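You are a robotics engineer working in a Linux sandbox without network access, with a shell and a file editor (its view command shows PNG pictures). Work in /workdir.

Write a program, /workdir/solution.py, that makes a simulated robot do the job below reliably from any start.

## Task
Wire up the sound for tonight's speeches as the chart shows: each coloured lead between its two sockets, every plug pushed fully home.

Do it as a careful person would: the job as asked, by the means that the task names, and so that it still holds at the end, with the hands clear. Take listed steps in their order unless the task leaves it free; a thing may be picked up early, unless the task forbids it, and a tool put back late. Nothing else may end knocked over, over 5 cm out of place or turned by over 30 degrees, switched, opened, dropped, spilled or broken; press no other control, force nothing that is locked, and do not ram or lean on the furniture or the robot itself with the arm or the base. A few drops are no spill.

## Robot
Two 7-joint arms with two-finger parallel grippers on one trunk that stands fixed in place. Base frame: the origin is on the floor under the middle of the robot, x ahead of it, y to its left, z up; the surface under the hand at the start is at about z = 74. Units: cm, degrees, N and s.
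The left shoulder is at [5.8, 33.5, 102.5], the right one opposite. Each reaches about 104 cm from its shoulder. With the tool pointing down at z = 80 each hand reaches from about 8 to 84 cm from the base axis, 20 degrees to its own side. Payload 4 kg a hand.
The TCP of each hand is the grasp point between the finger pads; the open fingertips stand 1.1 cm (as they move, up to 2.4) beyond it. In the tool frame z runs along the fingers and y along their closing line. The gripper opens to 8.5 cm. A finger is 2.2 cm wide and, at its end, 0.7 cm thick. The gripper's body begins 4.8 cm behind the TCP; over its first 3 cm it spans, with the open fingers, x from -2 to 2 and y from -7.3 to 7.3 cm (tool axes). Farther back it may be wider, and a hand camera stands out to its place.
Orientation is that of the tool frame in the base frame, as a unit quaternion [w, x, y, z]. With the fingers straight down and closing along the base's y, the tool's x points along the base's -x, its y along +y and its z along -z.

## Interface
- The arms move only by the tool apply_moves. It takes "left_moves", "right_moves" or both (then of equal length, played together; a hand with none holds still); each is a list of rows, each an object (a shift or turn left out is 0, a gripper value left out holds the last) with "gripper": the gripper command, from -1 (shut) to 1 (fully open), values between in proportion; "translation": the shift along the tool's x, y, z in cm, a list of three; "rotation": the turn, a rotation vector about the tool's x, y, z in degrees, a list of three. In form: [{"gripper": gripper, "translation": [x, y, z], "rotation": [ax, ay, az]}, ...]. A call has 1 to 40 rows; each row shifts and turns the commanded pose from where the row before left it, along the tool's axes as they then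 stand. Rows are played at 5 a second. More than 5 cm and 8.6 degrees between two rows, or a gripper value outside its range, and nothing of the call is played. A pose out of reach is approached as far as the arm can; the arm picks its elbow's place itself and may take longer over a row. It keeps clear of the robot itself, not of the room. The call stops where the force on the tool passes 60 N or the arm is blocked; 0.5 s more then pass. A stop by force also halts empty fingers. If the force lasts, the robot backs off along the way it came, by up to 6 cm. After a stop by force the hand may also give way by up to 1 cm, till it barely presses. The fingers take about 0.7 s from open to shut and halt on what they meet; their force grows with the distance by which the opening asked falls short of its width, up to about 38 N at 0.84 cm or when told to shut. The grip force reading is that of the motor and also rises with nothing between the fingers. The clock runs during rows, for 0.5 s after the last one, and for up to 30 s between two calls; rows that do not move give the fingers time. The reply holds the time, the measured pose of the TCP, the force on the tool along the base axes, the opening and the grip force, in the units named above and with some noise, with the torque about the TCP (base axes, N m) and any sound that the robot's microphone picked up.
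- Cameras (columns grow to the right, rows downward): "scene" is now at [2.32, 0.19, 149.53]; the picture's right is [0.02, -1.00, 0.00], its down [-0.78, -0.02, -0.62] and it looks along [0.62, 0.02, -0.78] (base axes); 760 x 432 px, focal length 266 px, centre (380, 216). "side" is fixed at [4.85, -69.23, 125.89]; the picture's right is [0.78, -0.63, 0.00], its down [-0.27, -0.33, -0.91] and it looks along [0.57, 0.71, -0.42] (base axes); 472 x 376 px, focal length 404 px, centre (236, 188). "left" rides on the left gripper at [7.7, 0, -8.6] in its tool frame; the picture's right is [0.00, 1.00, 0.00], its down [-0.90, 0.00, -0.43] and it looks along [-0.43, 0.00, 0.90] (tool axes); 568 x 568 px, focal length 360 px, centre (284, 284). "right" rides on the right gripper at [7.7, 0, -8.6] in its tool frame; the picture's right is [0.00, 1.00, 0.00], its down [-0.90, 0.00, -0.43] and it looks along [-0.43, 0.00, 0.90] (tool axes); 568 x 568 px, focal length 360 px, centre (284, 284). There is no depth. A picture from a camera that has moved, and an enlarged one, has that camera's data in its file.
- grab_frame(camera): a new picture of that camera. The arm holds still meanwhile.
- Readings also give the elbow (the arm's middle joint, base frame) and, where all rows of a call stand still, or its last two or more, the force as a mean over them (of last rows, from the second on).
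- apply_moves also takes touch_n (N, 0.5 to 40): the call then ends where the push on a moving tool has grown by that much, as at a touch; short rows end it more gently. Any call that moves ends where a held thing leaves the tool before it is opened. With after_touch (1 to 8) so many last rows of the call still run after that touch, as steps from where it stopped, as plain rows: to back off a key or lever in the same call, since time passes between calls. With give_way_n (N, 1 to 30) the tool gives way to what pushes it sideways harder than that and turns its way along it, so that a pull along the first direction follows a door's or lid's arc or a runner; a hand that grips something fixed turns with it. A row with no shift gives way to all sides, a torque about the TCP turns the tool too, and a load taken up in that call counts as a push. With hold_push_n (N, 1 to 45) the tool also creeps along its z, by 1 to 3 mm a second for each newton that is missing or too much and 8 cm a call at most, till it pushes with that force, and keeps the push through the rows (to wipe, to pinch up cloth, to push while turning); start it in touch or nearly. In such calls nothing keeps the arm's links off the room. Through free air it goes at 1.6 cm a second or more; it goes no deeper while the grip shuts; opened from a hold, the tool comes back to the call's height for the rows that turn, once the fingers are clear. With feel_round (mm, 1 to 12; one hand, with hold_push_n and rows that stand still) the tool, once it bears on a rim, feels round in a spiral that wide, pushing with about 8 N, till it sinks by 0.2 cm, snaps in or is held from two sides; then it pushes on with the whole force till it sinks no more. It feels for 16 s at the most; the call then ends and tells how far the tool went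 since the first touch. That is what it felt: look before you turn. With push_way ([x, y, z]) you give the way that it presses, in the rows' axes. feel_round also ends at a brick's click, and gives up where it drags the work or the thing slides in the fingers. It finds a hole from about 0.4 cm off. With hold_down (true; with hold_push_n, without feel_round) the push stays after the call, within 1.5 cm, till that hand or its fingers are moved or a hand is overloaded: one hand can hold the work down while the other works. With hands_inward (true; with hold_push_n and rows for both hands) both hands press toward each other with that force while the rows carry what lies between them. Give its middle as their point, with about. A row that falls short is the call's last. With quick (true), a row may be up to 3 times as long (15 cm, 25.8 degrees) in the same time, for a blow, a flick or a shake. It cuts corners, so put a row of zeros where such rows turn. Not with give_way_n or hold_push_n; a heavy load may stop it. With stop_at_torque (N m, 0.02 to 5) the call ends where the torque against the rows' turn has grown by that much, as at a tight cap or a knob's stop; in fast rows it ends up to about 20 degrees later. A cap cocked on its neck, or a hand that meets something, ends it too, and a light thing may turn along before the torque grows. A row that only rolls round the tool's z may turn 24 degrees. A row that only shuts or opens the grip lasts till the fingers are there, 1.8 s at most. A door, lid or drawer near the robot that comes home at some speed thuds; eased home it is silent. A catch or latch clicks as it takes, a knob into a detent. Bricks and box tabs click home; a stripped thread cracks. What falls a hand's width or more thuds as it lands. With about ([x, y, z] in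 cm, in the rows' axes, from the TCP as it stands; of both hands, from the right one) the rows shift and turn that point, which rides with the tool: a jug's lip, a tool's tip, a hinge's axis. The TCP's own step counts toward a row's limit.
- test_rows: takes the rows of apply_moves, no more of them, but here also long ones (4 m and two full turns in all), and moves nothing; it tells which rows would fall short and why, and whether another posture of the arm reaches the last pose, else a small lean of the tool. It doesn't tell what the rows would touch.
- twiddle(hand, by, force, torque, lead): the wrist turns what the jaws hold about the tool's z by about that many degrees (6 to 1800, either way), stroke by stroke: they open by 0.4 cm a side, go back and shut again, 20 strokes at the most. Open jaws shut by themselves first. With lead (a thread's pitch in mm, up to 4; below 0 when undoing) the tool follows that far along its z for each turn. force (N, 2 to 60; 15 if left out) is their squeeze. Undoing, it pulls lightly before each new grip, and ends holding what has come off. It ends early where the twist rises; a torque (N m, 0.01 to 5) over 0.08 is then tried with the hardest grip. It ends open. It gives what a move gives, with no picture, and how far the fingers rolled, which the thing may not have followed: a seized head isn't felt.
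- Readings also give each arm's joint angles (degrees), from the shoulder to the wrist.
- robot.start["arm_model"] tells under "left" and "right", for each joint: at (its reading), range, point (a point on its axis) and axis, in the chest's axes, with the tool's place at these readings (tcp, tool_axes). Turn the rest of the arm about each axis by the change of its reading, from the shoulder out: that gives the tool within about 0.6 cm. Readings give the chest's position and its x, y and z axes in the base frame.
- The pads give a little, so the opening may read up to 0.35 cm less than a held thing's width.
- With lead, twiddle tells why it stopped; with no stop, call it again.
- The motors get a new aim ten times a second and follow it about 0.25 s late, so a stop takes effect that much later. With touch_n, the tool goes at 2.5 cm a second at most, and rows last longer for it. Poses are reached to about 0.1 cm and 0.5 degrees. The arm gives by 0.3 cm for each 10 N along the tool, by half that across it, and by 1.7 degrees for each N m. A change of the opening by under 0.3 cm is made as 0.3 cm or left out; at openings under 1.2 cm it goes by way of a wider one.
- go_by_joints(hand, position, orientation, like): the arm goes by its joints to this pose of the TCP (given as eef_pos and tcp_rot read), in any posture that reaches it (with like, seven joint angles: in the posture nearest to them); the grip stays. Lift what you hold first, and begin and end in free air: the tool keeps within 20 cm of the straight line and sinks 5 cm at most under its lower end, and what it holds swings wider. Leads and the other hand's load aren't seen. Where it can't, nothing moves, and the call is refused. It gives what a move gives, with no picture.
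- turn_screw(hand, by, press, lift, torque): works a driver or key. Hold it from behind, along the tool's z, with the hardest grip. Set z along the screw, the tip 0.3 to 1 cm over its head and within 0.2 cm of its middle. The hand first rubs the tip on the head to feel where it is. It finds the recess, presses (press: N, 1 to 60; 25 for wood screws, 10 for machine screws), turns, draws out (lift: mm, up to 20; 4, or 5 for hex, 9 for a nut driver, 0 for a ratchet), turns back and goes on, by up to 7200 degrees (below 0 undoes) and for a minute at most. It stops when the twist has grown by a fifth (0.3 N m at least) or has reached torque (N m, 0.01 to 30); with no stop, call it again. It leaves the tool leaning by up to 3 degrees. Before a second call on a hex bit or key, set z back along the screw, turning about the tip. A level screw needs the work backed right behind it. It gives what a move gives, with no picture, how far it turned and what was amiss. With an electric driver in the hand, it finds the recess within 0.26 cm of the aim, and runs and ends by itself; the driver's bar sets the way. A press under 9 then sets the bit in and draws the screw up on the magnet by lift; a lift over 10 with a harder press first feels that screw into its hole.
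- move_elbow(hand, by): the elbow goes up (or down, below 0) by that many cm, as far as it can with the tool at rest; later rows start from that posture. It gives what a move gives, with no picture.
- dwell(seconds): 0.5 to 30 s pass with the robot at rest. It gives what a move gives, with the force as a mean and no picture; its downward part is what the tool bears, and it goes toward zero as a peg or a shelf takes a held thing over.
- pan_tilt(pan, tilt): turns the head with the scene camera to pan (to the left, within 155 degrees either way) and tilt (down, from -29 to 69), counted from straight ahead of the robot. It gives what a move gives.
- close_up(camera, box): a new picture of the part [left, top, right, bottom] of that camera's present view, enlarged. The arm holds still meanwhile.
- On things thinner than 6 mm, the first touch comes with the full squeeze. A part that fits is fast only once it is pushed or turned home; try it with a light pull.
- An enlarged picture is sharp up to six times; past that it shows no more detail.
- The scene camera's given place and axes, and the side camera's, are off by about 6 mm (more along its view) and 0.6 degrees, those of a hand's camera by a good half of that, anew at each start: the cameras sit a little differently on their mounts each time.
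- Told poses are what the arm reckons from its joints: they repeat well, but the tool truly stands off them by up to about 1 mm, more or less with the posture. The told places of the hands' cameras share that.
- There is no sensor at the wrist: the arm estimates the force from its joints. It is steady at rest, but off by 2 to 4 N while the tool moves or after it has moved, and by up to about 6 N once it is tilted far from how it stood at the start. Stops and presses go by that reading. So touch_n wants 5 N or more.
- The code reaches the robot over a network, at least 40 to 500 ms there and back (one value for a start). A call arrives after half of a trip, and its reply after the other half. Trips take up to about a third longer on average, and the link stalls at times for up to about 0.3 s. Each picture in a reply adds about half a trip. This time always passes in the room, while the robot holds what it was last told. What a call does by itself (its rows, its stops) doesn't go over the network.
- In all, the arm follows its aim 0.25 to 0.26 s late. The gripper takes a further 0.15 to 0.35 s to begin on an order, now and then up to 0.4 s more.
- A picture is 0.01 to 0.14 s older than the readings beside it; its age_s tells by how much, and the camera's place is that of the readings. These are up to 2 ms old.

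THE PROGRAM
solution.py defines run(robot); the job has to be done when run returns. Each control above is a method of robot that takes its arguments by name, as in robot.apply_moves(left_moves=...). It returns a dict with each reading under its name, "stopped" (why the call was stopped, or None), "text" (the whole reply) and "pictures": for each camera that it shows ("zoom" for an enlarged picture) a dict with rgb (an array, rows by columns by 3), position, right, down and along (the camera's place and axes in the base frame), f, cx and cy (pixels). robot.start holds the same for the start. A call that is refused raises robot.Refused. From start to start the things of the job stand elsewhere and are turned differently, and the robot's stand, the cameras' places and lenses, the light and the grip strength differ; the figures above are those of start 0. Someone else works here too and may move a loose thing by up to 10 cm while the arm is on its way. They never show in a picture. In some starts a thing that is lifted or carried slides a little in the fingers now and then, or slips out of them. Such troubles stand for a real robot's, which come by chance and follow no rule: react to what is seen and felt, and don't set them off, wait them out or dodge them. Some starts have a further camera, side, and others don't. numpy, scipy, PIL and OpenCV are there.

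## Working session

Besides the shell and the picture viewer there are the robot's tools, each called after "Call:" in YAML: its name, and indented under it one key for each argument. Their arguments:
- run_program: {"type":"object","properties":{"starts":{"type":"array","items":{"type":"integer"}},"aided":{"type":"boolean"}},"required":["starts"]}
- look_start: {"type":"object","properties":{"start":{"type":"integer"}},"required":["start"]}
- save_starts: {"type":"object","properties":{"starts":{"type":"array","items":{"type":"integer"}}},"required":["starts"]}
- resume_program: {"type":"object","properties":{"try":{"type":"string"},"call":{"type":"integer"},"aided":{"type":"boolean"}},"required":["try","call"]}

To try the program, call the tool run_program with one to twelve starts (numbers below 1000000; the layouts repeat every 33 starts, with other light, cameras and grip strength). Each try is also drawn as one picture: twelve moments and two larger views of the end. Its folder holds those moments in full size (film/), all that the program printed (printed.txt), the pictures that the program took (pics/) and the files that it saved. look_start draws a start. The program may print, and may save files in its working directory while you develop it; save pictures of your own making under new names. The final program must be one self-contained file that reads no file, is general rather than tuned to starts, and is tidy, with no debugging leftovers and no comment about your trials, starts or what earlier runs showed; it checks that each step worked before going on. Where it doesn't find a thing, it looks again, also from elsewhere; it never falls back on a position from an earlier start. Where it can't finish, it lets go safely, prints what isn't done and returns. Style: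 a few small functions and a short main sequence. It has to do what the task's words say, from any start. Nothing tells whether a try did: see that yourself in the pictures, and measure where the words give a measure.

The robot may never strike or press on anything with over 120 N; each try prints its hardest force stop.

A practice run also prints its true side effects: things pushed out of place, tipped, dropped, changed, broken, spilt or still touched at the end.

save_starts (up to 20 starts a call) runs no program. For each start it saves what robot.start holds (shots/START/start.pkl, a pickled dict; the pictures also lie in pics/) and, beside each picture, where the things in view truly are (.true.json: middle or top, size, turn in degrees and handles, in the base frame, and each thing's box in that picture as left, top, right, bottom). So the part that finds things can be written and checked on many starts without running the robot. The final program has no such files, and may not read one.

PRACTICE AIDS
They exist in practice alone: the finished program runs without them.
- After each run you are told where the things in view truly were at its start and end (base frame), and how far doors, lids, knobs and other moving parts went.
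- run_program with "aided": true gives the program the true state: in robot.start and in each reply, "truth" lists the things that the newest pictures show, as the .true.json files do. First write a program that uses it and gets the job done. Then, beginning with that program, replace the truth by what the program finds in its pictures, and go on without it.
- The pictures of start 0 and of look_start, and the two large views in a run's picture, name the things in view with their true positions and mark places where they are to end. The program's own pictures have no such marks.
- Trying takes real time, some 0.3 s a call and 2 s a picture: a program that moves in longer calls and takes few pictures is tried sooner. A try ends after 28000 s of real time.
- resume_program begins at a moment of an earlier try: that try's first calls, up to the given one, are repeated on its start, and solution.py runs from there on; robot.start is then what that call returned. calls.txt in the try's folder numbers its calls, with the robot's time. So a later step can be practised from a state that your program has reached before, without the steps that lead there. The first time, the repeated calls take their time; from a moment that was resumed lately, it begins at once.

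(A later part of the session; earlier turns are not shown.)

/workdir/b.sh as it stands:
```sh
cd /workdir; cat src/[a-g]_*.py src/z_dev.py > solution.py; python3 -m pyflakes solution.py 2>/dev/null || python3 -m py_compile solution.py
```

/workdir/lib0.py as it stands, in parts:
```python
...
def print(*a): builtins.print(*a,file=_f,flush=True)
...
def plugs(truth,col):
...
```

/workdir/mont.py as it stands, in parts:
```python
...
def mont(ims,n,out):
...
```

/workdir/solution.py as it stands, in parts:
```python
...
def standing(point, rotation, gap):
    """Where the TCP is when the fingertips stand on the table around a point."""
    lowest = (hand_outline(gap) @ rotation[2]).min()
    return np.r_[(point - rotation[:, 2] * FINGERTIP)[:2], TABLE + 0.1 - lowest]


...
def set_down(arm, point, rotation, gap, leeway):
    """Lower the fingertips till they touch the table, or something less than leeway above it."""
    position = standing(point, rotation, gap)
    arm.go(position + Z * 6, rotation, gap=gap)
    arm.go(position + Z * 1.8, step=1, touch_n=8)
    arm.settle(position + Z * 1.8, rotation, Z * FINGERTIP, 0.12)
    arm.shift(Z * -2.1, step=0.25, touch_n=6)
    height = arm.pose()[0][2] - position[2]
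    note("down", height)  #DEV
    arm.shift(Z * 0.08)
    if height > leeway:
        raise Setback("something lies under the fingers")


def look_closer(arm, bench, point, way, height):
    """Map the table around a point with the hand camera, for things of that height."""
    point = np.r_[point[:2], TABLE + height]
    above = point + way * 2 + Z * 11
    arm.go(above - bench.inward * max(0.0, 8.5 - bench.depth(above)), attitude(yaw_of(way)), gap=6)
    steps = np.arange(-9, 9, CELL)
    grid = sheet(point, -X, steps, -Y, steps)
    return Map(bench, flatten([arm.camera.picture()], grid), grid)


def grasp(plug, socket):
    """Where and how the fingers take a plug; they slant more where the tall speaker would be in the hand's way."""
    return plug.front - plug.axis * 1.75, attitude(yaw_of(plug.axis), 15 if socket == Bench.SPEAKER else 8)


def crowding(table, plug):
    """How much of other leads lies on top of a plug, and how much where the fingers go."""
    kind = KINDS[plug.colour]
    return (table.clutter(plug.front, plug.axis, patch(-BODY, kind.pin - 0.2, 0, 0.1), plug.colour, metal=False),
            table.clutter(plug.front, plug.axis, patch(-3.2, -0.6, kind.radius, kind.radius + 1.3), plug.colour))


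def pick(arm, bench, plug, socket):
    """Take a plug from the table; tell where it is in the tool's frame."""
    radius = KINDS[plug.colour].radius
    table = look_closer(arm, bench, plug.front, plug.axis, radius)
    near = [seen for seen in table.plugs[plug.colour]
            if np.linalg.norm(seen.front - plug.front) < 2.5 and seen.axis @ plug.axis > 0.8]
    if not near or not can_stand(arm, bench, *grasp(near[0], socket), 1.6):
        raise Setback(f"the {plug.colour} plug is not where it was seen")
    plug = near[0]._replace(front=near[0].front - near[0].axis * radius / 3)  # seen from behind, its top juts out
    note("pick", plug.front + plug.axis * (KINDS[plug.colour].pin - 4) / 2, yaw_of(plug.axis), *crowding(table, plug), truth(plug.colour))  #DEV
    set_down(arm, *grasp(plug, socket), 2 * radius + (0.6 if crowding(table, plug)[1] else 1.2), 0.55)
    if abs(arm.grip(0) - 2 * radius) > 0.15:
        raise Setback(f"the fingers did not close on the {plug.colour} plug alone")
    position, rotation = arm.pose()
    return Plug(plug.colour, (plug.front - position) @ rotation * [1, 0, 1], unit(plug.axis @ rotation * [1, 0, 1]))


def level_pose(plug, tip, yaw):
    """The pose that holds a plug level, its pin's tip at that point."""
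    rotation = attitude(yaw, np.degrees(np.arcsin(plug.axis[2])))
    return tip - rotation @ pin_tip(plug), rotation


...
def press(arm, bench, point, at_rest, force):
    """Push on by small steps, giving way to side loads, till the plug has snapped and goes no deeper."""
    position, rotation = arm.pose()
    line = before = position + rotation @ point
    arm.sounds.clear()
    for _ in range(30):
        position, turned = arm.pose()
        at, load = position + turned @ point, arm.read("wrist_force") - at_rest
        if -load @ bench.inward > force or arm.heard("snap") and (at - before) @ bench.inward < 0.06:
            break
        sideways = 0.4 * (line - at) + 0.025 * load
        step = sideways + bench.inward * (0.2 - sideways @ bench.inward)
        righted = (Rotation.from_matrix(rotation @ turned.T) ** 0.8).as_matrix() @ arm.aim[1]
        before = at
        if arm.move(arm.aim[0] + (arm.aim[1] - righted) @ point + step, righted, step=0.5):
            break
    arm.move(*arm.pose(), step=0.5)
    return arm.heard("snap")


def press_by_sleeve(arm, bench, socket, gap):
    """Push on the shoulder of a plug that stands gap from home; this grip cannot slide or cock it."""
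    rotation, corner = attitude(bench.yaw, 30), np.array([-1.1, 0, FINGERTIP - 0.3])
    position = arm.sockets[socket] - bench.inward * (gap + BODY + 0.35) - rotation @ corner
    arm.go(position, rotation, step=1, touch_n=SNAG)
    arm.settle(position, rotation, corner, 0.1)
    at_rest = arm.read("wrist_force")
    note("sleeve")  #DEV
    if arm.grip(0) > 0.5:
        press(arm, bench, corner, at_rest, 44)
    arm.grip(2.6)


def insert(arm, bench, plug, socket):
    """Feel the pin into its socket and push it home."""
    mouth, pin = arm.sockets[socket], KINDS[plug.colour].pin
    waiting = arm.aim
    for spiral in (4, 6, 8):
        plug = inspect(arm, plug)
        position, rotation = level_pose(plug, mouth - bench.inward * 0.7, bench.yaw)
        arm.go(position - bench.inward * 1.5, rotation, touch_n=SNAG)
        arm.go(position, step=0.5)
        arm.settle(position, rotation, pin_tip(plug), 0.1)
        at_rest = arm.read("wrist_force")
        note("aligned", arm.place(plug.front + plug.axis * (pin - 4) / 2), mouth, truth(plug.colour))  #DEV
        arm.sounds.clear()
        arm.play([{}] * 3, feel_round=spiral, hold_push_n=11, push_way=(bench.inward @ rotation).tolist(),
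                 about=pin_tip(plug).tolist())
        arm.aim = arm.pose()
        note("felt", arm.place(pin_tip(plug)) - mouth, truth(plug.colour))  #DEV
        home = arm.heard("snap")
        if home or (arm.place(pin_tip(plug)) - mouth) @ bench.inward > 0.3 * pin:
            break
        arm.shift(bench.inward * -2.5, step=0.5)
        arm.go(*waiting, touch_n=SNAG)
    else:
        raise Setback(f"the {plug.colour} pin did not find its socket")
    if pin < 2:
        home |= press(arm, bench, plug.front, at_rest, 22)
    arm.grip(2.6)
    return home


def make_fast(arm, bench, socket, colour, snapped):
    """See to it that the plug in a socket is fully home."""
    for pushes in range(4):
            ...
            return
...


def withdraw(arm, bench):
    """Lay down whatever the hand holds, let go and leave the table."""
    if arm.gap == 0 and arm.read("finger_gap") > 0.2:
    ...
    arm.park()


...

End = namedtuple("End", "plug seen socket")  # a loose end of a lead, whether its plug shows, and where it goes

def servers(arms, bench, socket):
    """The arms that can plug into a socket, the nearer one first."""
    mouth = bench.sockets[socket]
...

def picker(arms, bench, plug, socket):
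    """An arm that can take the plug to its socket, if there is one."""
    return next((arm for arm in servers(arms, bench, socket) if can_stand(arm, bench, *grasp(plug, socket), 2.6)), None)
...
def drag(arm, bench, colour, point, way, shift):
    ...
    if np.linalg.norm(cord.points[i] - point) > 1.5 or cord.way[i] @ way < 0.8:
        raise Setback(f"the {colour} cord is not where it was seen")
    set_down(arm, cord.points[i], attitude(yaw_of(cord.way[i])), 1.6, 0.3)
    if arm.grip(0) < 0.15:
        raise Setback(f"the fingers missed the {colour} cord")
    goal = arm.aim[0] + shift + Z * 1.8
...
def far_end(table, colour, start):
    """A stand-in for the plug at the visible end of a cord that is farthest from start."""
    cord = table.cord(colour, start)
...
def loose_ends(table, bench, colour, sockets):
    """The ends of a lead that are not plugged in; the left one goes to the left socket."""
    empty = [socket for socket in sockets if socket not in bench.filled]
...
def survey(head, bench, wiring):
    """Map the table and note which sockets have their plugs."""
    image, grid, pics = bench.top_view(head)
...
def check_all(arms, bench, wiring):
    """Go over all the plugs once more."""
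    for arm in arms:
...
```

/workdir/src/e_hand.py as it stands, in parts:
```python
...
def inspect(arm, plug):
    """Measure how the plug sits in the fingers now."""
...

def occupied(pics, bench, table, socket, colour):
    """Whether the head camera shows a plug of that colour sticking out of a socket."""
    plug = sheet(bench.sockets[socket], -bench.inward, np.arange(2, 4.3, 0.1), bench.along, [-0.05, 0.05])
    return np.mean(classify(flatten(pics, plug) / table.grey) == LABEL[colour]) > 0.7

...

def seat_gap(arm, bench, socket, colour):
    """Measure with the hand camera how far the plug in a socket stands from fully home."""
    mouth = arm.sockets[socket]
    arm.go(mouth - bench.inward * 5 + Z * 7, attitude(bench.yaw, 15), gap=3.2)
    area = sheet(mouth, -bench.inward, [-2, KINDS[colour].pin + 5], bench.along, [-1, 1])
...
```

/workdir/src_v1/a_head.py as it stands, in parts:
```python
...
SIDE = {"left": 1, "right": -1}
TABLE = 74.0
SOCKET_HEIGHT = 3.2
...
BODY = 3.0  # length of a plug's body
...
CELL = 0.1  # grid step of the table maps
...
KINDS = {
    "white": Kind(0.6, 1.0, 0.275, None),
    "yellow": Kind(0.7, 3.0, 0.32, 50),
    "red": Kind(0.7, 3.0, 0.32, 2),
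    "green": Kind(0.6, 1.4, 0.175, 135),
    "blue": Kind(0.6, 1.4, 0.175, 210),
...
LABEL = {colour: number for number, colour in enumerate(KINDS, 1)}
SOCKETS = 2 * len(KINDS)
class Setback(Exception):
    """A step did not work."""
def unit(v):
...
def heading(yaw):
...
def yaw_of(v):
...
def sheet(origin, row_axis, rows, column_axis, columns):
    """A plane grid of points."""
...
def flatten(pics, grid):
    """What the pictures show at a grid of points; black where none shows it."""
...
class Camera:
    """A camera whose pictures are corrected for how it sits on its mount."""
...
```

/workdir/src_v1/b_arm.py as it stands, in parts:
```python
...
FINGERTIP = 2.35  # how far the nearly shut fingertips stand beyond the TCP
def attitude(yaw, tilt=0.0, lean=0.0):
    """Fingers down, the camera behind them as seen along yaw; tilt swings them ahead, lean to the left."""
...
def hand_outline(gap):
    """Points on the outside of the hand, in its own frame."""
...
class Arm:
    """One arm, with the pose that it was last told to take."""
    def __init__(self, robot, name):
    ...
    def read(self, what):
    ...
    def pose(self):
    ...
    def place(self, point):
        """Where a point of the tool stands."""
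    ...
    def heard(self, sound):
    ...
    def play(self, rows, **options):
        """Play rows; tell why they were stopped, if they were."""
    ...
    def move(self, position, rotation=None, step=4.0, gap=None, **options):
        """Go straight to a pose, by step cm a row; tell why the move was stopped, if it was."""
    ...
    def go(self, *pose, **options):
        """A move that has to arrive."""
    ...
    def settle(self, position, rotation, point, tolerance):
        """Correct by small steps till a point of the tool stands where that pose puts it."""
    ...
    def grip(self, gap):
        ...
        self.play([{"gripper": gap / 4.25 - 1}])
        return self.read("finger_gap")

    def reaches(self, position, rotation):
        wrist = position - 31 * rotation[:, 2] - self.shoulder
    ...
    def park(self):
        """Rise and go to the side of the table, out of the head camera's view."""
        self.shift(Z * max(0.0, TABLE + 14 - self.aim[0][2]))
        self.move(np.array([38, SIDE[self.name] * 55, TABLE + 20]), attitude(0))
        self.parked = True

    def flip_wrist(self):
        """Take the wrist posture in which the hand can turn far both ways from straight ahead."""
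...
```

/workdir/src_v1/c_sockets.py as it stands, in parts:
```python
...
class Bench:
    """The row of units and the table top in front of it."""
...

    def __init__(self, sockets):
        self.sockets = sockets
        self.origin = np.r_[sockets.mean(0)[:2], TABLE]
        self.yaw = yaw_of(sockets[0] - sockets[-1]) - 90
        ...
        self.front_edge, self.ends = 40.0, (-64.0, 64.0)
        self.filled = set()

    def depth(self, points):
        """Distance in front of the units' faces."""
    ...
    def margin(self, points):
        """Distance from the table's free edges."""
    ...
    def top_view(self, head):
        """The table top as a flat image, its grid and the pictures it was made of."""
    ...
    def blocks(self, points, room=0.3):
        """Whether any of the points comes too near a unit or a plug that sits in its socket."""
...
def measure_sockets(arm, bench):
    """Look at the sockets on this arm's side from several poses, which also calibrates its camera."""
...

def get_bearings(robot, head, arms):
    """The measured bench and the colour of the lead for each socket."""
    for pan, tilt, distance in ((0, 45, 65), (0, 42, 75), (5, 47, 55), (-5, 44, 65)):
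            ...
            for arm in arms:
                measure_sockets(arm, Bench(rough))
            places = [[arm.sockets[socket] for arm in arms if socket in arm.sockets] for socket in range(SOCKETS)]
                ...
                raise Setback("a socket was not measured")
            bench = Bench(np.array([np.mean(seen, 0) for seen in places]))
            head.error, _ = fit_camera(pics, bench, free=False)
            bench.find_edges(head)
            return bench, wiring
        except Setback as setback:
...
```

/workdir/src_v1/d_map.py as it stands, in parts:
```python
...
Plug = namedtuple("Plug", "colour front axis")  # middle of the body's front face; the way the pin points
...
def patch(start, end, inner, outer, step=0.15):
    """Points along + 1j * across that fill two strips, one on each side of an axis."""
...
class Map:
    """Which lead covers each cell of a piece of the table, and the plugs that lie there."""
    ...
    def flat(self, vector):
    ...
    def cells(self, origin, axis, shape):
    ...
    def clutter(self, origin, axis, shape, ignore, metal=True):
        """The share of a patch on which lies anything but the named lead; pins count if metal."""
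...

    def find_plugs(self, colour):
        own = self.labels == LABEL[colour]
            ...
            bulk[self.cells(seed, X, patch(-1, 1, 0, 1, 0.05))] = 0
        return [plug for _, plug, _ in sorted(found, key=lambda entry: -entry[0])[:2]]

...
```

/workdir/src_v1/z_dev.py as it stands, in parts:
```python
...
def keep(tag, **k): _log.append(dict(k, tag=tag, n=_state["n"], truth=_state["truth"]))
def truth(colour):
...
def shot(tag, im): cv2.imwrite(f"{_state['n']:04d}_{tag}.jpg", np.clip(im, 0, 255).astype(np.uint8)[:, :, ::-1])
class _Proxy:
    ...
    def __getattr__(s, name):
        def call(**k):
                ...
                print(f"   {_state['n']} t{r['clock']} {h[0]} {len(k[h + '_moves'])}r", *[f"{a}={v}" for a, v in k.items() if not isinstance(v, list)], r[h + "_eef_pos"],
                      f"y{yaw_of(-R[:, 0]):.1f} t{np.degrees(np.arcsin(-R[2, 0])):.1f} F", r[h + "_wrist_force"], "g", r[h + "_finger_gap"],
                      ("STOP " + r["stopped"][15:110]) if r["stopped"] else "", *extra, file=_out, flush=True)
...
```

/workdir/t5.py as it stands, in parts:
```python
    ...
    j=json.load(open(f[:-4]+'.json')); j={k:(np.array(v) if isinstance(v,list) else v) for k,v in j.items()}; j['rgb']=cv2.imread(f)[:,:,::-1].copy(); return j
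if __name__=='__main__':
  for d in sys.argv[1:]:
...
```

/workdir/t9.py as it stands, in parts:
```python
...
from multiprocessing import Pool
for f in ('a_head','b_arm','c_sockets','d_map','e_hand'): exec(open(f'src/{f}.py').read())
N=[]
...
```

```bash
cd /workdir && python3 - <<'EOF'
s=open('src/b_arm.py').read()
s=s.replace('''    def reaches(self''','''    def release(self):
        self.grip(2.6)
        self.aim = self.pose()

    def reaches(self''')
s=s.replace('''        self.move(np.array([38, SIDE[self.name] * 55, TABLE + 20]), attitude(0))
        self.parked = True
''','''        self.parked = not self.move(np.array([38, SIDE[self.name] * 55, TABLE + 20]), attitude(0))
''')
open('src/b_arm.py','w').write(s)

s=open('src/c_sockets.py').read()
s=s.replace('''    def __init__(self, sockets):
        self.sockets = sockets
''','''    def __init__(self, sockets, wiring):
        self.sockets, self.wiring = sockets, wiring
''')
s=s.replace('''        self.filled = set()

''','''        self.filled = set()  # sockets with a plug in them
        self.touched = []  # places where the fingers have come down

    def pair(self, colour):
        """A lead's left and right socket."""
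        return [socket for socket in range(SOCKETS) if self.wiring[socket] == colour]

    def outward(self, socket):
        """The way from a lead's other socket to this one."""
        return unit(self.sockets[socket] - self.sockets[self.pair(self.wiring[socket])].mean(0))

    def visits(self, point):
        return sum(np.linalg.norm(point - place) < 2 for place in self.touched)

''')
s=s.replace('"""The measured bench and the colour of the lead for each socket."""','"""Find the units, read the chart and measure the sockets."""')
s=s.replace("measure_sockets(arm, Bench(rough))","measure_sockets(arm, Bench(rough, wiring))").replace("for seen in places]))\n","for seen in places]), wiring)\n").replace("return bench, wiring","return bench")
open('src/c_sockets.py','w').write(s)

s=open('src/d_map.py').read()
s=s.replace("sorted(found, key=lambda entry: -entry[0])[:2]]","sorted(found, key=lambda entry: -entry[0])]")
s=s.replace('''    def find_plugs(self''','''    def meets(self, points, colours):
        """For each point, whether one of the named leads passes right by it."""
        labels, around = [LABEL[colour] for colour in colours], patch(-0.6, 0.6, 0, 0.6)
        return np.array([np.isin(self.labels[self.cells(point, X, around)], labels).any() for point in points])

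    def find_plugs(self''')
open('src/d_map.py','w').write(s)
EOF
cat > src/f_moves.py <<'EOF'
# ---------------------------------------------------------------- handling

CARRY_HEIGHT = 6.0
SNAG = 12  # a pull that ends a move with a lead in hand
HOME = 0.1  # a plug whose front stands nearer to its socket than this is fully home


def standing(point, rotation, gap):
    """Where the TCP is when the fingertips stand on the table around a point."""
    lowest = (hand_outline(gap) @ rotation[2]).min()
    return np.r_[(point - rotation[:, 2] * FINGERTIP)[:2], TABLE + 0.1 - lowest]


def can_stand(arm, bench, point, rotation, gap):
    position = standing(point, rotation, gap)
    return (bench.margin(point) > 1 and arm.reaches(position, rotation)
            and not bench.blocks(position + hand_outline(gap) @ rotation.T))


def set_down(arm, bench, point, rotation, gap, leeway):
    """Lower the fingertips till they touch the table, or something less than leeway above it; tell their height."""
    position = standing(point, rotation, gap)
    bench.touched.append(point)
    arm.go(position + Z * 6, rotation, gap=gap)
    arm.go(position + Z * 1.8, step=1, touch_n=8)
    arm.settle(position + Z * 1.8, rotation, Z * FINGERTIP, 0.12)
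    arm.shift(Z * -2.1, step=0.25, touch_n=6)
    height = arm.pose()[0][2] - position[2]
    note("down", height)  #DEV
    arm.shift(Z * 0.08)
    if height > leeway:
        raise Setback("something lies under the fingers")
    return height


def look_closer(arm, bench, point, way, height):
    """Map the table around a point with the hand camera, for things of that height."""
    point = np.r_[point[:2], TABLE + height]
    above = point + way * 2 + Z * 11
    arm.go(above - bench.inward * max(0.0, 8.5 - bench.depth(above)), attitude(yaw_of(way)), gap=6)
    steps = np.arange(-9, 9, CELL)
    grid = sheet(point, -X, steps, -Y, steps)
    return Map(bench, flatten([arm.camera.picture()], grid), grid)


def grasp(plug, socket):
    """Where and how the fingers take a plug; they slant more where the tall speaker would be in the hand's way."""
    return plug.front - plug.axis * 1.75, attitude(yaw_of(plug.axis), 15 if socket == Bench.SPEAKER else 8)


def crowding(table, plug):
    """How much of other leads lies on top of a plug, and how much where the fingers go."""
    kind = KINDS[plug.colour]
    return (table.clutter(plug.front, plug.axis, patch(-BODY, kind.pin - 0.2, 0, 0.1), plug.colour, metal=False),
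            table.clutter(plug.front, plug.axis, patch(-3.2, -0.6, kind.radius, kind.radius + 1.3), plug.colour))


def close_on(arm, plug):
    """Shut the fingers on a plug's body; tell where it is in the tool's frame."""
    if abs(arm.grip(0) - 2 * KINDS[plug.colour].radius) > 0.15:
        raise Setback(f"the fingers did not close on the {plug.colour} plug alone")
    position, rotation = arm.pose()
    return Plug(plug.colour, (plug.front - position) @ rotation * [1, 0, 1], unit(plug.axis @ rotation * [1, 0, 1]))


def pick(arm, bench, plug, socket):
    """Take hold of a plug on the table; tell where it is in the tool's frame and whether the hold is deep."""
    radius = KINDS[plug.colour].radius
    table = look_closer(arm, bench, plug.front, plug.axis, radius)
    near = [seen for seen in table.plugs[plug.colour]
            if np.linalg.norm(seen.front - plug.front) < 2.5 and seen.axis @ plug.axis > 0.8]
    if not near or not can_stand(arm, bench, *grasp(near[0], socket), 1.6):
        raise Setback(f"the {plug.colour} plug is not where it was seen")
    plug = near[0]._replace(front=near[0].front - near[0].axis * radius / 3)  # seen from behind, its top juts out
    note("pick", plug.front + plug.axis * (KINDS[plug.colour].pin - 4) / 2, yaw_of(plug.axis), *crowding(table, plug), truth(plug.colour))  #DEV
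    height = set_down(arm, bench, *grasp(plug, socket), 2 * radius + (0.6 if crowding(table, plug)[1] else 1.2), 0.55)
    return close_on(arm, plug), height < radius - 0.37


def pin_tip(plug):
    return plug.front + plug.axis * KINDS[plug.colour].pin


def level_pose(plug, tip, yaw):
    """The pose that holds a plug level, its pin's tip at that point."""
    rotation = attitude(yaw, np.degrees(np.arcsin(plug.axis[2])))
    return tip - rotation @ pin_tip(plug), rotation


def carry(arm, bench, plug, socket, draw):
    """Bring a plug before its socket; go past it first if that is needed to draw the other end along by draw."""
    tip = arm.sockets[socket] - bench.inward * 7 + Z * (CARRY_HEIGHT - SOCKET_HEIGHT)
    (goal, rotation), outward = level_pose(plug, tip, bench.yaw), bench.outward(socket)
    arm.go(np.r_[arm.aim[0][:2], goal[2]], touch_n=SNAG)
    arm.go(arm.aim[0] - bench.inward * max(0.0, 9 - bench.depth(arm.aim[0])), touch_n=SNAG)
    outside = (arm.aim[0] - goal) @ outward
    beyond = [goal - bench.inward * 2 + outward * way for way in np.arange(max(outside, 1), outside + draw - 4)]
    beyond = [place for place in beyond if bench.margin(place) > 2 and arm.reaches(place, rotation)]
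    note("carry", outside, draw, len(beyond))  #DEV
    if beyond:
        arm.move(beyond[-1], rotation, touch_n=SNAG)
    elif outside > 10:  # an early turn makes the cord bow away from the units
        arm.go(goal + outward * outside / 2, rotation, touch_n=SNAG)
    if arm.read("finger_gap") < 1:
        raise Setback(f"the {plug.colour} plug slipped out of the fingers")
    arm.go(goal, rotation, touch_n=SNAG)


def press(arm, bench, point, at_rest, force):
    """Push on by small steps, giving way to side loads, till the plug has snapped and goes no deeper."""
    position, rotation = arm.pose()
    line = before = position + rotation @ point
    for _ in range(30):
        position, turned = arm.pose()
        at, load = position + turned @ point, arm.read("wrist_force") - at_rest
        push = -load @ bench.inward
        if push > force or arm.heard("snap") and push > 8 and (at - before) @ bench.inward < 0.06:
            break
        sideways = 0.4 * (line - at) + 0.025 * load
        step = sideways + bench.inward * (0.2 - sideways @ bench.inward)
        righted = (Rotation.from_matrix(rotation @ turned.T) ** 0.8).as_matrix() @ arm.aim[1]
        before = at
        if arm.move(arm.aim[0] + (arm.aim[1] - righted) @ point + step, righted, step=0.5):
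            break
    arm.move(*arm.pose(), step=0.5)


def insert(arm, bench, plug, socket):
    """Guide the pin into its socket, feeling for the hole if need be, and let go once the plug holds by itself."""
    mouth, pin, waiting = arm.sockets[socket], KINDS[plug.colour].pin, arm.aim

    def entered():
        return (arm.place(pin_tip(plug)) - mouth) @ bench.inward > 0.25 + 0.2 * pin

    arm.sounds.clear()
    for spiral in (3, 5, 7):
        plug = inspect(arm, plug)
        position, rotation = level_pose(plug, mouth - bench.inward * 0.7, bench.yaw)
        stroke = bench.inward * (1 + 0.65 * pin)
        if bench.blocks(position + stroke + hand_outline(1.4) @ rotation.T, room=-0.3):
            raise Setback(f"the {plug.colour} plug has shifted too far in the fingers")
        arm.go(position - bench.inward * 1.5, rotation, touch_n=SNAG)
        arm.go(position, step=0.5)
        arm.settle(position, rotation, pin_tip(plug), 0.08)
        at_rest = arm.read("wrist_force")
        note("aligned", arm.place(plug.front + plug.axis * (pin - 4) / 2), mouth, truth(plug.colour))  #DEV
        arm.shift(stroke, step=0.15, touch_n=6)
        note("pushed", arm.place(pin_tip(plug)) - mouth, entered())  #DEV
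        if not entered():
            arm.play([{}] * 3, feel_round=spiral, hold_push_n=10, push_way=(bench.inward @ rotation).tolist(),
                     about=pin_tip(plug).tolist())
            arm.aim = arm.pose()
            note("felt", arm.place(pin_tip(plug)) - mouth, truth(plug.colour))  #DEV
        if entered():
            if pin < 2:
                press(arm, bench, plug.front, at_rest, 22)
            return arm.release()
        arm.shift(bench.inward * -2.5, step=0.5)
        arm.go(*waiting, touch_n=SNAG)
    raise Setback(f"the {plug.colour} pin did not find its socket")


def press_by_sleeve(arm, bench, socket, gap, force):
    """Push on the shoulder of a plug that stands gap from home; this grip cannot slide or cock it."""
    rotation, corner = attitude(bench.yaw, 30), np.array([-1.1, 0, FINGERTIP - 0.3])
    position = arm.sockets[socket] - bench.inward * (gap + BODY + 0.4) - rotation @ corner
    arm.go(position + Z * 2, rotation, step=2)
    arm.go(position, step=1, touch_n=SNAG)
    arm.settle(position, rotation, corner, 0.1)
    at_rest = arm.read("wrist_force")
    note("sleeve")  #DEV
    arm.sounds.clear()
    if arm.grip(0) > 0.5:
        press(arm, bench, corner, at_rest, force)
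    arm.release()


def unplug(arm, bench, socket, gap):
    """Pull out a plug that has jammed gap from home."""
    plug = Plug(bench.wiring[socket], arm.sockets[socket] - bench.inward * gap, bench.inward)
    point, rotation = grasp(plug, socket)
    arm.go(point - rotation[:, 2] * 1.3 - bench.inward * 0.3, rotation, step=1, touch_n=SNAG)
    close_on(arm, plug)
    arm.shift(bench.inward * -5, step=0.3, touch_n=40)


def make_fast(arm, bench, socket):
    """See to it that the plug in a socket is fully home."""
    for force in (32, 40, None):
        gap = seat_gap(arm, bench, socket)
        if gap < HOME:
            return
        if force:
            press_by_sleeve(arm, bench, socket, gap, force)
    if gap > 3 * HOME:
        unplug(arm, bench, socket, gap)
    raise Setback(f"the {bench.wiring[socket]} plug does not go fully home")


def withdraw(arm, bench):
    """Lay down whatever the hand holds, let go and leave the table."""
    if arm.gap == 0:
        if arm.read("finger_gap") > 0.1 and arm.pose()[0][2] > TABLE + 3.6:
            arm.shift(-bench.inward * max(0.0, 9 - bench.depth(arm.aim[0])), touch_n=SNAG)
            arm.shift(Z * (TABLE + FINGERTIP - arm.aim[0][2]), step=0.4, touch_n=6)
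        arm.release()
    arm.shift(Z * 5 - bench.inward * 1.5, touch_n=20)
    arm.park()


EOF
python3 - <<'EOF'
s=open('/workdir/src/e_hand.py').read()
s=s.replace('def seat_gap(arm, bench, socket, colour):','def seat_gap(arm, bench, socket):').replace("    mouth = arm.sockets[socket]\n    arm.go(mouth","    mouth, colour = arm.sockets[socket], bench.wiring[socket]\n    arm.go(mouth")
s=s.replace('def occupied(pics, bench, table, socket, colour):\n    """Whether the head camera shows a plug of that colour sticking','def occupied(pics, bench, table, socket):\n    """Whether the head camera shows a plug of the right colour sticking').replace("table.grey) == LABEL[colour])","table.grey) == LABEL[bench.wiring[socket]])")
open('/workdir/src/e_hand.py','w').write(s)
EOF
cat > src/g_plan.py <<'EOF'
# ---------------------------------------------------------------- loose ends

End = namedtuple("End", "plug seen socket")  # a loose end of a lead, whether its plug shows, and where it goes


def far_end(table, colour, start):
    """A stand-in for the plug at the visible end of a cord that is farthest from start."""
    cord = table.cord(colour, start)
    last = np.argsort(cord.distance)[-4:]
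    return Plug(colour, cord.points[last[-1]], unit(-cord.way[last].sum(0)))


def loose_ends(table, bench, colour):
    """The ends of a lead that are not plugged in; the left one goes to the left socket."""
    empty = [socket for socket in bench.pair(colour) if socket not in bench.filled]
    anchors = [bench.sockets[socket] for socket in bench.pair(colour) if socket in bench.filled]
    ends = [(plug, True) for plug in table.plugs[colour] if plug.axis @ bench.inward < 0.7
            or all(np.linalg.norm(plug.front - anchor) > 5 for anchor in anchors)][:len(empty)]
    while len(ends) < len(empty):
        known = [plug.front for plug, _ in ends] + anchors + [bench.origin]
        ends.append((far_end(table, colour, known[0]), False))
    ends.sort(key=lambda end: -end[0].front @ bench.along)
    return [End(*end, socket) for end, socket in zip(ends, empty)]


def overhang(bench, table, end, leeway):
    """How far an end has to be drawn in to clear the wired leads that it meets more than leeway outside its socket."""
    cord = table.cord(end.plug.colour, end.plug.front)
    outside = (cord.points - bench.sockets[end.socket]) @ bench.outward(end.socket) > leeway
    wired = {bench.wiring[socket] for socket in bench.filled} - {end.plug.colour}
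    return max(cord.distance[outside & table.meets(cord.points, wired)] + KINDS[end.plug.colour].pin + 2, default=0)


def servers(arms, bench, socket):
    """The arms that can plug into a socket, the nearer one first."""
    mouth = bench.sockets[socket]
    return [arm for arm in nearest_first(arms, mouth)
            if socket in arm.sockets and arm.reaches(mouth + Z * 2, attitude(bench.yaw, 8))]


def nearest_first(arms, point):
    return sorted(arms, key=lambda arm: np.linalg.norm(arm.shoulder - point))


def picker(arms, bench, plug, socket):
    """An arm that can take the plug to its socket, if there is one."""
    return next((arm for arm in servers(arms, bench, socket) if can_stand(arm, bench, *grasp(plug, socket), 2.6)), None)


def hampered(arms, bench, table, end):
    """Whether an end has to be moved before it can be picked up and carried to its socket."""
    on_top, beside = crowding(table, end.plug)
    return (not end.seen or on_top > 0.05 or beside > 0.3 or overhang(bench, table, end, 9) > 0
            or picker(arms, bench, end.plug, end.socket) is None)


# ---------------------------------------------------------------- freeing plugs that cannot be picked up

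def trailing(plug, hold, length, shift):
    """Where a plug ends up when its cord is held length behind it and shifted; a long stretch swings and trails."""
    offset = plug.front - hold
    swung = offset - shift * np.clip((length - 5) / 8, 0, 1)
    return plug._replace(front=hold + shift + swung * min(1, length / np.linalg.norm(swung)),
                         axis=heading(yaw_of(plug.axis) + yaw_of(swung) - yaw_of(offset)))


def relocate(arm, arms, bench, table, end):
    """Move the lead in the hand so that its end comes to lie clear, where it can be picked up."""
    plug, cord = end.plug, table.cord(end.plug.colour, end.plug.front)
    hold = np.r_[arm.place(Z * FINGERTIP)[:2], plug.front[2]]
    length = max(cord.distance[np.linalg.norm(cord.points - hold, axis=1).argmin()], np.linalg.norm(plug.front - hold))
    other = cord.points[cord.distance.argmax()] - bench.inward * 3
    tether = max(cord.distance.max() - length - 8, np.linalg.norm(other - hold))
    tethered, draw = bool(bench.filled & set(bench.pair(plug.colour))), overhang(bench, table, end, 4)

    def cost(shift):
        moved, goal = trailing(plug, hold, length, shift), hold + shift
        shortfalls = (10 - bench.depth(moved.front), (5 if end.seen else 14) - bench.margin(moved.front),
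                      9 - bench.depth(goal), 4 - bench.margin(goal), draw and draw - (plug.front - moved.front) @ plug.axis)
        return (100 * table.clutter(moved.front, moved.axis, patch(-4.5, 2.5, 0, 2.5, 0.3), plug.colour, metal=False)
                + 20 * (picker(arms, bench, moved, end.socket) is None) + 100 * (not arm.reaches(goal, arm.aim[1]))
                + 3 * np.maximum(shortfalls, 0).sum() + 0.4 * np.linalg.norm(shift)
                + 0.2 * np.linalg.norm(moved.front - bench.sockets[end.socket])
                + (10 if tethered else 0.1) * max(0, np.linalg.norm(other - goal) - tether))

    shift = min((heading(yaw) * far for yaw in range(0, 360, 15) for far in (3, 5, 7, 10, 14, 18, 23)), key=cost)
    note("relocate", arm.name, hold, length, shift, cost(shift), trailing(plug, hold, length, shift).front)  #DEV
    way, lifted = heading(yaw_of(-arm.aim[1][:, 0])), arm.aim[0] + Z * 2
    arm.go(lifted + way * min(0.0, shift @ way) / 2, touch_n=SNAG)
    arm.go(lifted + shift - bench.inward * max(0.0, 8 - bench.depth(lifted + shift)), touch_n=SNAG)


def pinch_place(arms, bench, table, cord, colour):
    """(drawback, arm, point, way) for the best place to pinch a cord: near its end and clear of other leads."""
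    places = [(distance + 200 * table.clutter(point, way, patch(-1.5, 1.5, 0, 1.7), colour) + 10 * bench.visits(point),
               point, way) for point, way, distance in zip(*cord) if distance > 5]
    for drawback, point, way in sorted(places, key=lambda place: place[0]):
        for arm in nearest_first(arms, point):
            if can_stand(arm, bench, point, attitude(yaw_of(way)), 2):
                return drawback, arm, point, way
    return np.inf, None, None, None


def pinch(arm, bench, colour, point, way):
    """Take a cord between the fingertips."""
    cord = look_closer(arm, bench, point + way * 2, way, 0.25).cord(colour, point + way * 6)
    i = np.linalg.norm(cord.points - point, axis=1).argmin()
    if np.linalg.norm(cord.points[i] - point) > 1.5 or cord.way[i] @ way < 0.8:
        bench.touched.append(point)
        raise Setback(f"the {colour} cord is not where it was seen")
    set_down(arm, bench, cord.points[i], attitude(yaw_of(cord.way[i])), 1.6, 0.3)
    if arm.grip(0) < 0.12:
        raise Setback(f"the fingers missed the {colour} cord")


def rake(arms, bench, table, cord):
    """Hook the fingers behind a lead that lies close to the units and pull it out; tell whether there was room."""
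    for point in sorted(cord.points[bench.depth(cord.points) < 7],
                        key=lambda point: np.linalg.norm(point - cord.points[abs(cord.distance - 4).argmin()])):
        for yaw, tilt, lean, behind in ((0, 8, 0, 1.8), (0, 25, 0, 1.8), (90, 0, -38, 1.4), (-90, 0, 38, 1.4)):
            spot, rotation = point + bench.inward * behind, attitude(bench.yaw + yaw, tilt, lean)
            if bench.visits(spot) or table.clutter(spot, bench.inward, patch(0.6 - behind, 0.8, 0, 0.9), None):
                continue
            for arm in nearest_first(arms, point):
                if can_stand(arm, bench, spot, rotation, 0.1):
                    note("rake", arm.name, point, yaw, tilt, lean)  #DEV
                    arm.go(standing(spot, rotation, 0.1) + Z * 8 - bench.inward * 8, rotation, gap=0.1)
                    set_down(arm, bench, spot, rotation, 0.1, 0.6)
                    arm.shift(bench.inward * (bench.depth(point) - 9.5), touch_n=SNAG)
                    return True
    return False


def free(arms, bench, table, end):
    """Bring an end into the open by its cord."""
    colour = end.plug.colour
    cord = table.cord(colour, end.plug.front)
    drawback, arm, point, way = pinch_place(arms, bench, table, cord, colour)
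    note("free", drawback, point)  #DEV
    if drawback > 14 and bench.depth(end.plug.front) < 8 and rake(arms, bench, table, cord):
        return
    if arm is None:
        raise Setback(f"the {colour} lead lies where the fingers cannot get at it")
    pinch(arm, bench, colour, point, way)
    relocate(arm, arms, bench, table, end)


# ---------------------------------------------------------------- the job

def survey(head, bench):
    """Map the table and note which sockets have their plugs."""
    image, grid, pics = bench.top_view(head)
    table = Map(bench, image, grid)
    bench.filled = {socket for socket in range(SOCKETS) if occupied(pics, bench, table, socket)}
    note("SURVEY", sorted(bench.filled)); shot("top", image)  #DEV
    keep("survey", pics=pics)  #DEV
    return table


def choose(arms, bench, table, tries):
    """The loose ends of the lead to see to next, the one to start with first.

    Plugs that lie under the sockets or out of sight are freed before any lead is wired.
    Then the leads with the shortest spans go first, so that none has to wind round another.
    """
    def detour(end):
        return ((end.plug.front - bench.sockets[end.socket]) @ bench.outward(end.socket) + 200 * end.seen
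                + 2 * overhang(bench, table, end, 4) + 10 * hampered(arms, bench, table, end) + 2 * tries[end.socket])

    def rank(ends):
        first = ends[0]
        urgent = not first.seen or bench.depth(first.plug.front) < 8 and hampered(arms, bench, table, first)
        return (np.ptp(bench.sockets[bench.pair(first.plug.colour)] @ bench.along) + 0.3 * first.socket
                - 30 * (len(ends) == 1) - 60 * urgent + 25 * max(0, tries[first.socket] - 3))

    leads = [sorted(loose_ends(table, bench, colour), key=detour) for colour in KINDS]
    return min(filter(None, leads), key=rank)


def see_to(arms, bench, table, ends, attempt):
    """Plug in the first of a lead's loose ends, or make it ready for that; change the means when attempts mount."""
    end = ends[0]
    arm = picker(arms, bench, end.plug, end.socket) if end.seen else None
    note("TASK", end.socket, end.plug.colour, end.plug.front, yaw_of(end.plug.axis), end.seen, arm and arm.name, *crowding(table, end.plug), overhang(bench, table, end, 9))  #DEV
    if arm is None or hampered(arms, bench, table, end) != (attempt > 3 and attempt % 3 == 1):
        return free(arms, bench, table, end)
    plug, deep = pick(arm, bench, end.plug, end.socket)
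    if not deep and attempt % 3:
        return relocate(arm, arms, bench, table, end)
    draw = sum(max(overhang(bench, table, other, 3), 10 * (bench.depth(other.plug.front) < 7)) for other in ends[1:])
    carry(arm, bench, plug, end.socket, draw)
    insert(arm, bench, plug, end.socket)
    return make_fast(arm, bench, end.socket)


def check_all(arms, bench):
    """Go over all the plugs once more."""
    for arm in arms:
        for socket in range(SOCKETS):
            if arm in servers(arms, bench, socket)[:1]:
                make_fast(arm, bench, socket)
        withdraw(arm, bench)


def wire_up(robot, head, arms, bench):
    """Survey the table and take one step at a time till all the plugs are home."""
    tries = Counter()
    while max(tries.values(), default=0) < 12:
        try:
            tries["look"] += 1
            table = survey(head, bench)
            if len(bench.filled) == SOCKETS:
                tries["check"] += 4
                return check_all(arms, bench)
            ends = choose(arms, bench, table, tries)
            tries["look"] = 0
            tries[ends[0].socket] += 1
            see_to(arms, bench, table, ends, tries[ends[0].socket])
        except (Setback, robot.Refused) as setback:
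            print(f"Setback: {setback}.")
            note("SETBACK", setback)  #DEV
        finally:
            for arm in arms:
                if not arm.parked:
                    withdraw(arm, bench)
    unwired = sorted({colour for socket, colour in enumerate(bench.wiring) if socket not in bench.filled})
    raise Setback(f"these leads are not wired: {', '.join(unwired)}" if unwired else "not every plug is fully home")


def run(robot):
    head, arms = Camera(robot, "scene"), [Arm(robot, name) for name in SIDE]
    try:
        for arm in arms:
            arm.flip_wrist()
            arm.park()
        bench = get_bearings(robot, head, arms)
        keep("bearings", head=head.error, arms=[(a.camera.error, a.sockets, a.shoulder) for a in arms], bench=dict(vars(bench)))  #DEV
        wire_up(robot, head, arms, bench)
        print("All five leads are wired as the chart shows, every plug fully home.")
    except (Setback, robot.Refused) as setback:
        print(f"Not done: {setback}.")
EOF
sh b.sh
cat > t10.py <<'EOF'
# offline: what would the planner do at each logged survey?   t10.py run [from to]
from dv import *
import sys
for f in ('a_head','b_arm','c_sockets','d_map','e_hand','f_moves','g_plan'): exec(open(f'src/{f}.py').read())
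np.set_printoptions(precision=1,suppress=True)
def note(*a): print('   ',*[round(float(v),2) if isinstance(v,(float,np.floating)) else v for v in a]); N.append(a)
N=[]
def setup(L):
    b=[e for e in L if e['tag']=='bearings'][0]
    bench=Bench(b['bench']['sockets'],b.get('wiring')); vars(bench).update(b['bench']); bench.touched=[]
    arms=[]
    for n,(e,s,sh) in zip(SIDE,b['arms']):
        a=Arm.__new__(Arm); a.name,a.sockets,a.shoulder=n,s,sh; a.go=a.shift=lambda *x,**k:None; a.pose=lambda a=a:a.aim; arms.append(a)
    return bench,arms
def table_of(bench,e):
    class H:
        q=list(e['pics'])
        def picture(s): return None
        def close_up(s,v,p): return s.q.pop(0)
    image,grid,pics=bench.top_view(H()); table=Map(bench,image,grid)
    bench.filled={s for s in range(10) if occupied(pics,bench,table,s)}
    return image,table
def set_down(*a): pass
def pinch(arm,bench,colour,point,way): R=attitude(yaw_of(way)); arm.aim=standing(point,R,0),R
if __name__=='__main__':
  ims=[]
  for spec in sys.argv[1:]:
    run,*sel=spec.split(':')
    L=pickle.load(open(f'runs/{run}/log.pkl','rb')); bench,arms=setup(L)
    for e in L:
        if e['tag']!='survey' or sel and str(e['n']) not in sel: continue
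        image,table=table_of(bench,e); im=np.clip(image,0,255).astype(np.uint8).copy()
        px=lambda p:(int(table.flat(p-table.corner).imag/CELL),int(table.flat(p-table.corner).real/CELL))
        if len(bench.filled)==10: continue
        t=time.time(); ends=choose(arms,bench,table,Counter()); end=ends[0]; h=hampered(arms,bench,table,end)
        print(run,e['n'],end.socket,end.plug.colour,end.seen,h,np.array(crowding(table,end.plug))*100,[round(overhang(bench,table,o,3)) for o in ends])
        cv2.circle(im,px(end.plug.front),14,(255,0,255),2)
        if h:
            try: free(arms,bench,table,end)
            except Setback as s: print(s); continue
            if N[-1][0]=='relocate': _,_,hold,_,shift,_,front=N[-1]; cv2.arrowedLine(im,px(hold),px(hold+shift),(0,0,0),2); cv2.circle(im,px(front),8,(0,0,0),2)
            else: cv2.circle(im,px(N[-1][2]),8,(0,255,255),-1)
        cv2.putText(im,f"{run} {e['n']}",(5,330),0,.8,(255,0,255),2); ims.append(cv2.resize(im,(600,180),interpolation=cv2.INTER_AREA))
  mont(ims,3,'v/a.png')
EOF
python3 t10.py 014_start20:56:90:146:158:378:423:484 014_start0:56:164:456:643:662 014_start21:56:201:234:410 014_start6:56
```

```text
014_start20 56 0 white True True [0. 0.] [0, 0]
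    free inf None
    rake left [54.9 17.  74.5] 0 8 0
014_start20 90 4 green True True [ 0. 15.] [0]
    free 13.5 [52.3 -2.9 74.5]
    relocate right [52.3 -2.9 74.5] 13.78 [ -7.  -12.1   0. ] 12.38 [51.1 -2.5 74.5]
014_start20 146 0 white True True [0. 0.] [0, 15]
    free inf None
    rake left [54.8 17.  74.5] 0 8 0
014_start20 158 2 yellow True True [2.5 7.4] [0, 35]
    free 26.28 [ 52.9 -23.9  74.5]
    rake left [55.4  2.  74.5] 0 8 0
014_start20 378 7 red True False [1.9 0.3] [0, 37]
014_start20 423 5 red True True [18.1 11.1] [22]
    free 25.28 [ 44.5 -16.8  74.5]
    relocate right [ 44.5 -16.8  74.5] 22.72 [  6.  -22.2   0. ] 11.56 [ 48.2 -16.4  74.5]
014_start20 484 5 red True True [ 1.2 19.2] [11]
    free 11.95 [ 40.8 -13.1  74.5]
    relocate right [ 40.8 -13.1  74.5] 12.26 [  4.7 -17.4   0. ] 9.87 [ 47.1 -18.3  74.5]
014_start0 56 2 yellow True True [1.9 0. ] [0, 0]
    free 12.05 [57.7  0.1 74.5]
    relocate right [57.7  0.1 74.5] 12.43 [ -9.  -15.6   0. ] 15.45 [54.  -4.2 74.5]
014_start0 164 8 green True True [0.8 0. ] [0, 16]
    free 10.79 [58.3 -7.7 74.5]
    relocate right [58.3 -7.7 74.5] 11.12 [-14.   0.   0.] 9.52 [ 53.6 -13.8  74.5]
014_start0 456 3 yellow True True [14.4 39.7] [5]
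    free 26.82 [52.7 17.6 74.5]
    relocate left [52.7 17.6 74.5] 26.82 [ 3.6 13.5  0. ] 18.98 [51.4  4.8 74.5]
014_start0 643 8 green True False [1.7 0. ] [0, 31]
014_start0 662 8 green True False [0. 0.] [0, 16]
014_start21 56 1 white False True [0. 0.] [0, 0]
    free 6.36 [36.5  7.3 74.5]
    relocate left [36.5  7.3 74.5] 5.31 [13.5  3.6  0. ] 15.78 [44.7 10.3 74.5]
014_start21 201 1 white False True [0. 0.] [0]
    free 14.56 [45.5 45.1 74.5]
    relocate left [45.5 45.1 74.5] 14.56 [6.8 1.8 0. ] 30.91 [38.  43.7 74.5]
014_start21 234 1 white False True [0. 0.] [0]
    free 15.18 [46.  45.1 74.5]
    relocate left [46.  45.1 74.5] 15.18 [4.8 1.3 0. ] 32.42 [36.  43.3 74.5]
014_start21 410 1 white False True [0. 0.] [0]
    free inf None
the white lead lies where the fingers cannot get at it
```

View /workdir/v/a.png

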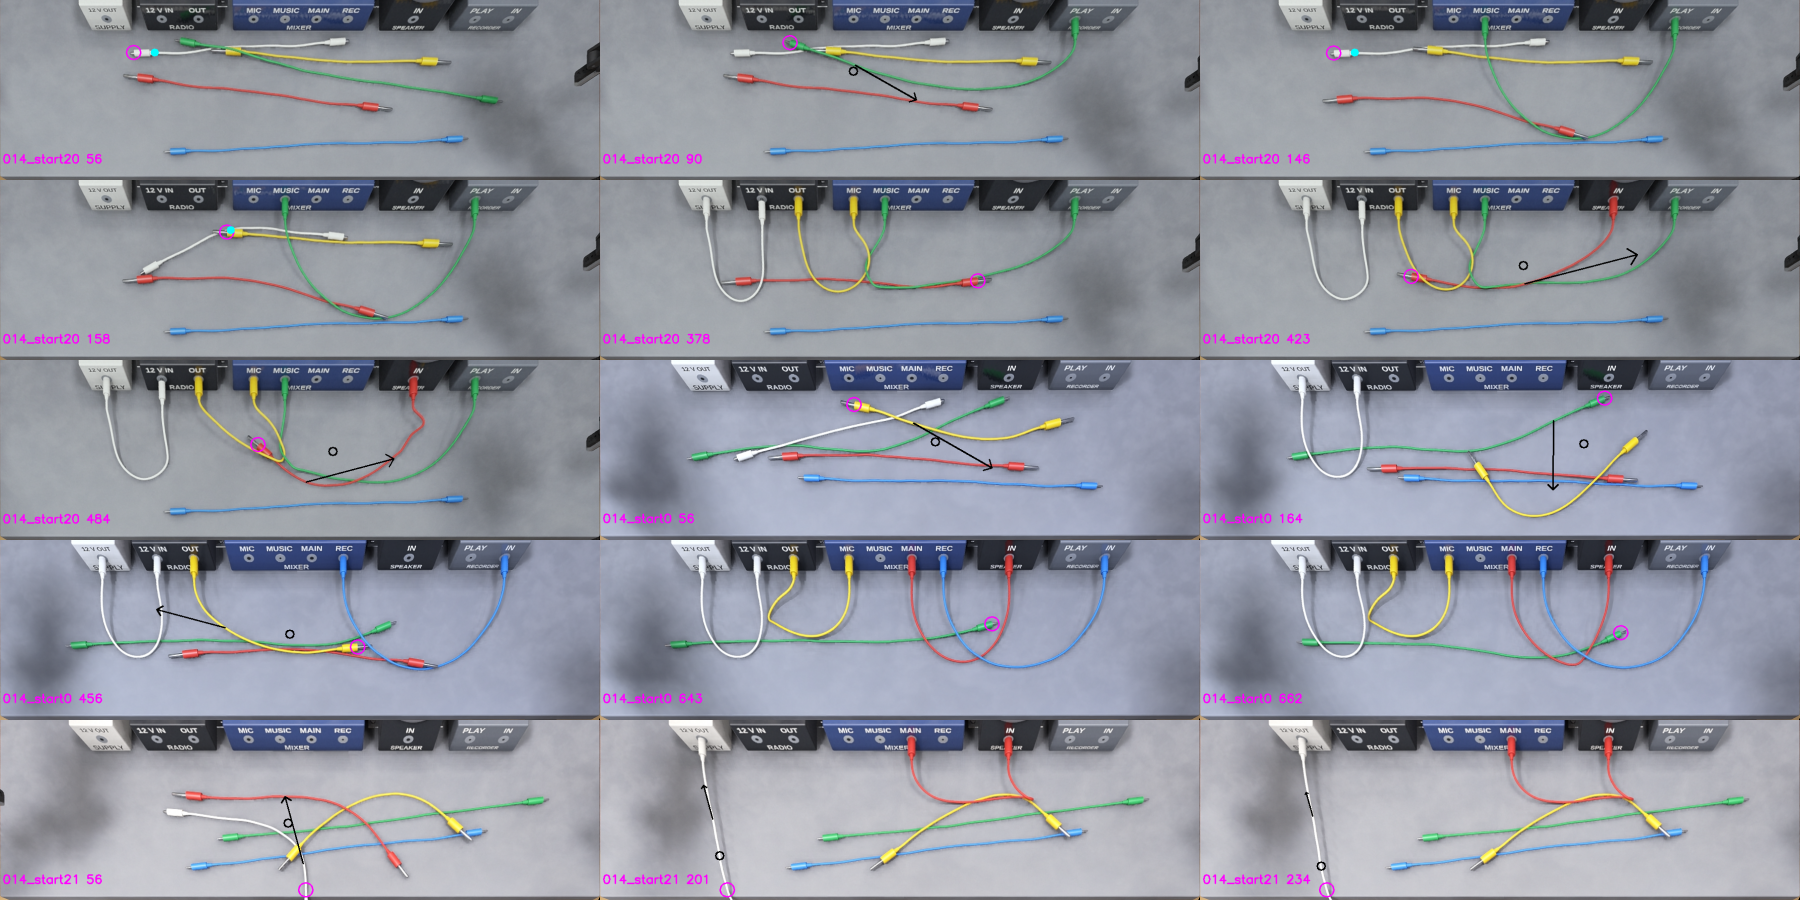

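```bash
cd /workdir && python3 - <<'EOF'
s=open('src/g_plan.py').read()
s=s.replace('''        for arm in nearest_first(arms, point):
            if can_stand(arm, bench, point, attitude(yaw_of(way)), 2):
                return drawback, arm, point, way
''','''        for arm, facing in product(nearest_first(arms, point), sorted((way, -way), key=lambda v: -v @ bench.inward)):
            if can_stand(arm, bench, point, attitude(yaw_of(facing)), 2):
                return drawback, arm, point, facing
''')
s=s.replace('''    length = max(cord.distance[np.linalg.norm(cord.points - hold, axis=1).argmin()], np.linalg.norm(plug.front - hold))
''','''    nearest = np.linalg.norm(cord.points - hold, axis=1).argmin()
    way, length = cord.way[nearest], max(cord.distance[nearest], np.linalg.norm(plug.front - hold))
''')
s=s.replace("    way, lifted = heading(yaw_of(-arm.aim[1][:, 0])), arm.aim[0] + Z * 2\n","    lifted = arm.aim[0] + Z * 2\n").replace("drawback > 14","drawback > 9")
open('src/g_plan.py','w').write(s)
s=open('src/a_head.py').read()
s=s.replace("namedtuple\n\nimport cv2","namedtuple\nfrom itertools import product\n\nimport cv2")
open('src/a_head.py','w').write(s)
EOF
sh b.sh; python3 t10.py 014_start21:201 014_start0:56:164
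```

```text
014_start21 201 1 white False True [0. 0.] [0]
    free 5.36 [36.4 43.5 74.5]
    relocate left [36.4 43.5 74.5] 5.36 [13.5 -3.6  0. ] 8.72 [44.7 38.9 74.5]
014_start0 56 2 yellow True True [1.9 0. ] [0, 0]
    free 12.05 [57.7  0.1 74.5]
    rake left [61.5  9.3 74.5] 0 25 0
014_start0 164 8 green True True [0.8 0. ] [0, 16]
    free 10.79 [58.3 -7.7 74.5]
    relocate right [58.3 -7.7 74.5] 11.12 [-14.   0.   0.] 9.52 [ 53.6 -13.8  74.5]
```

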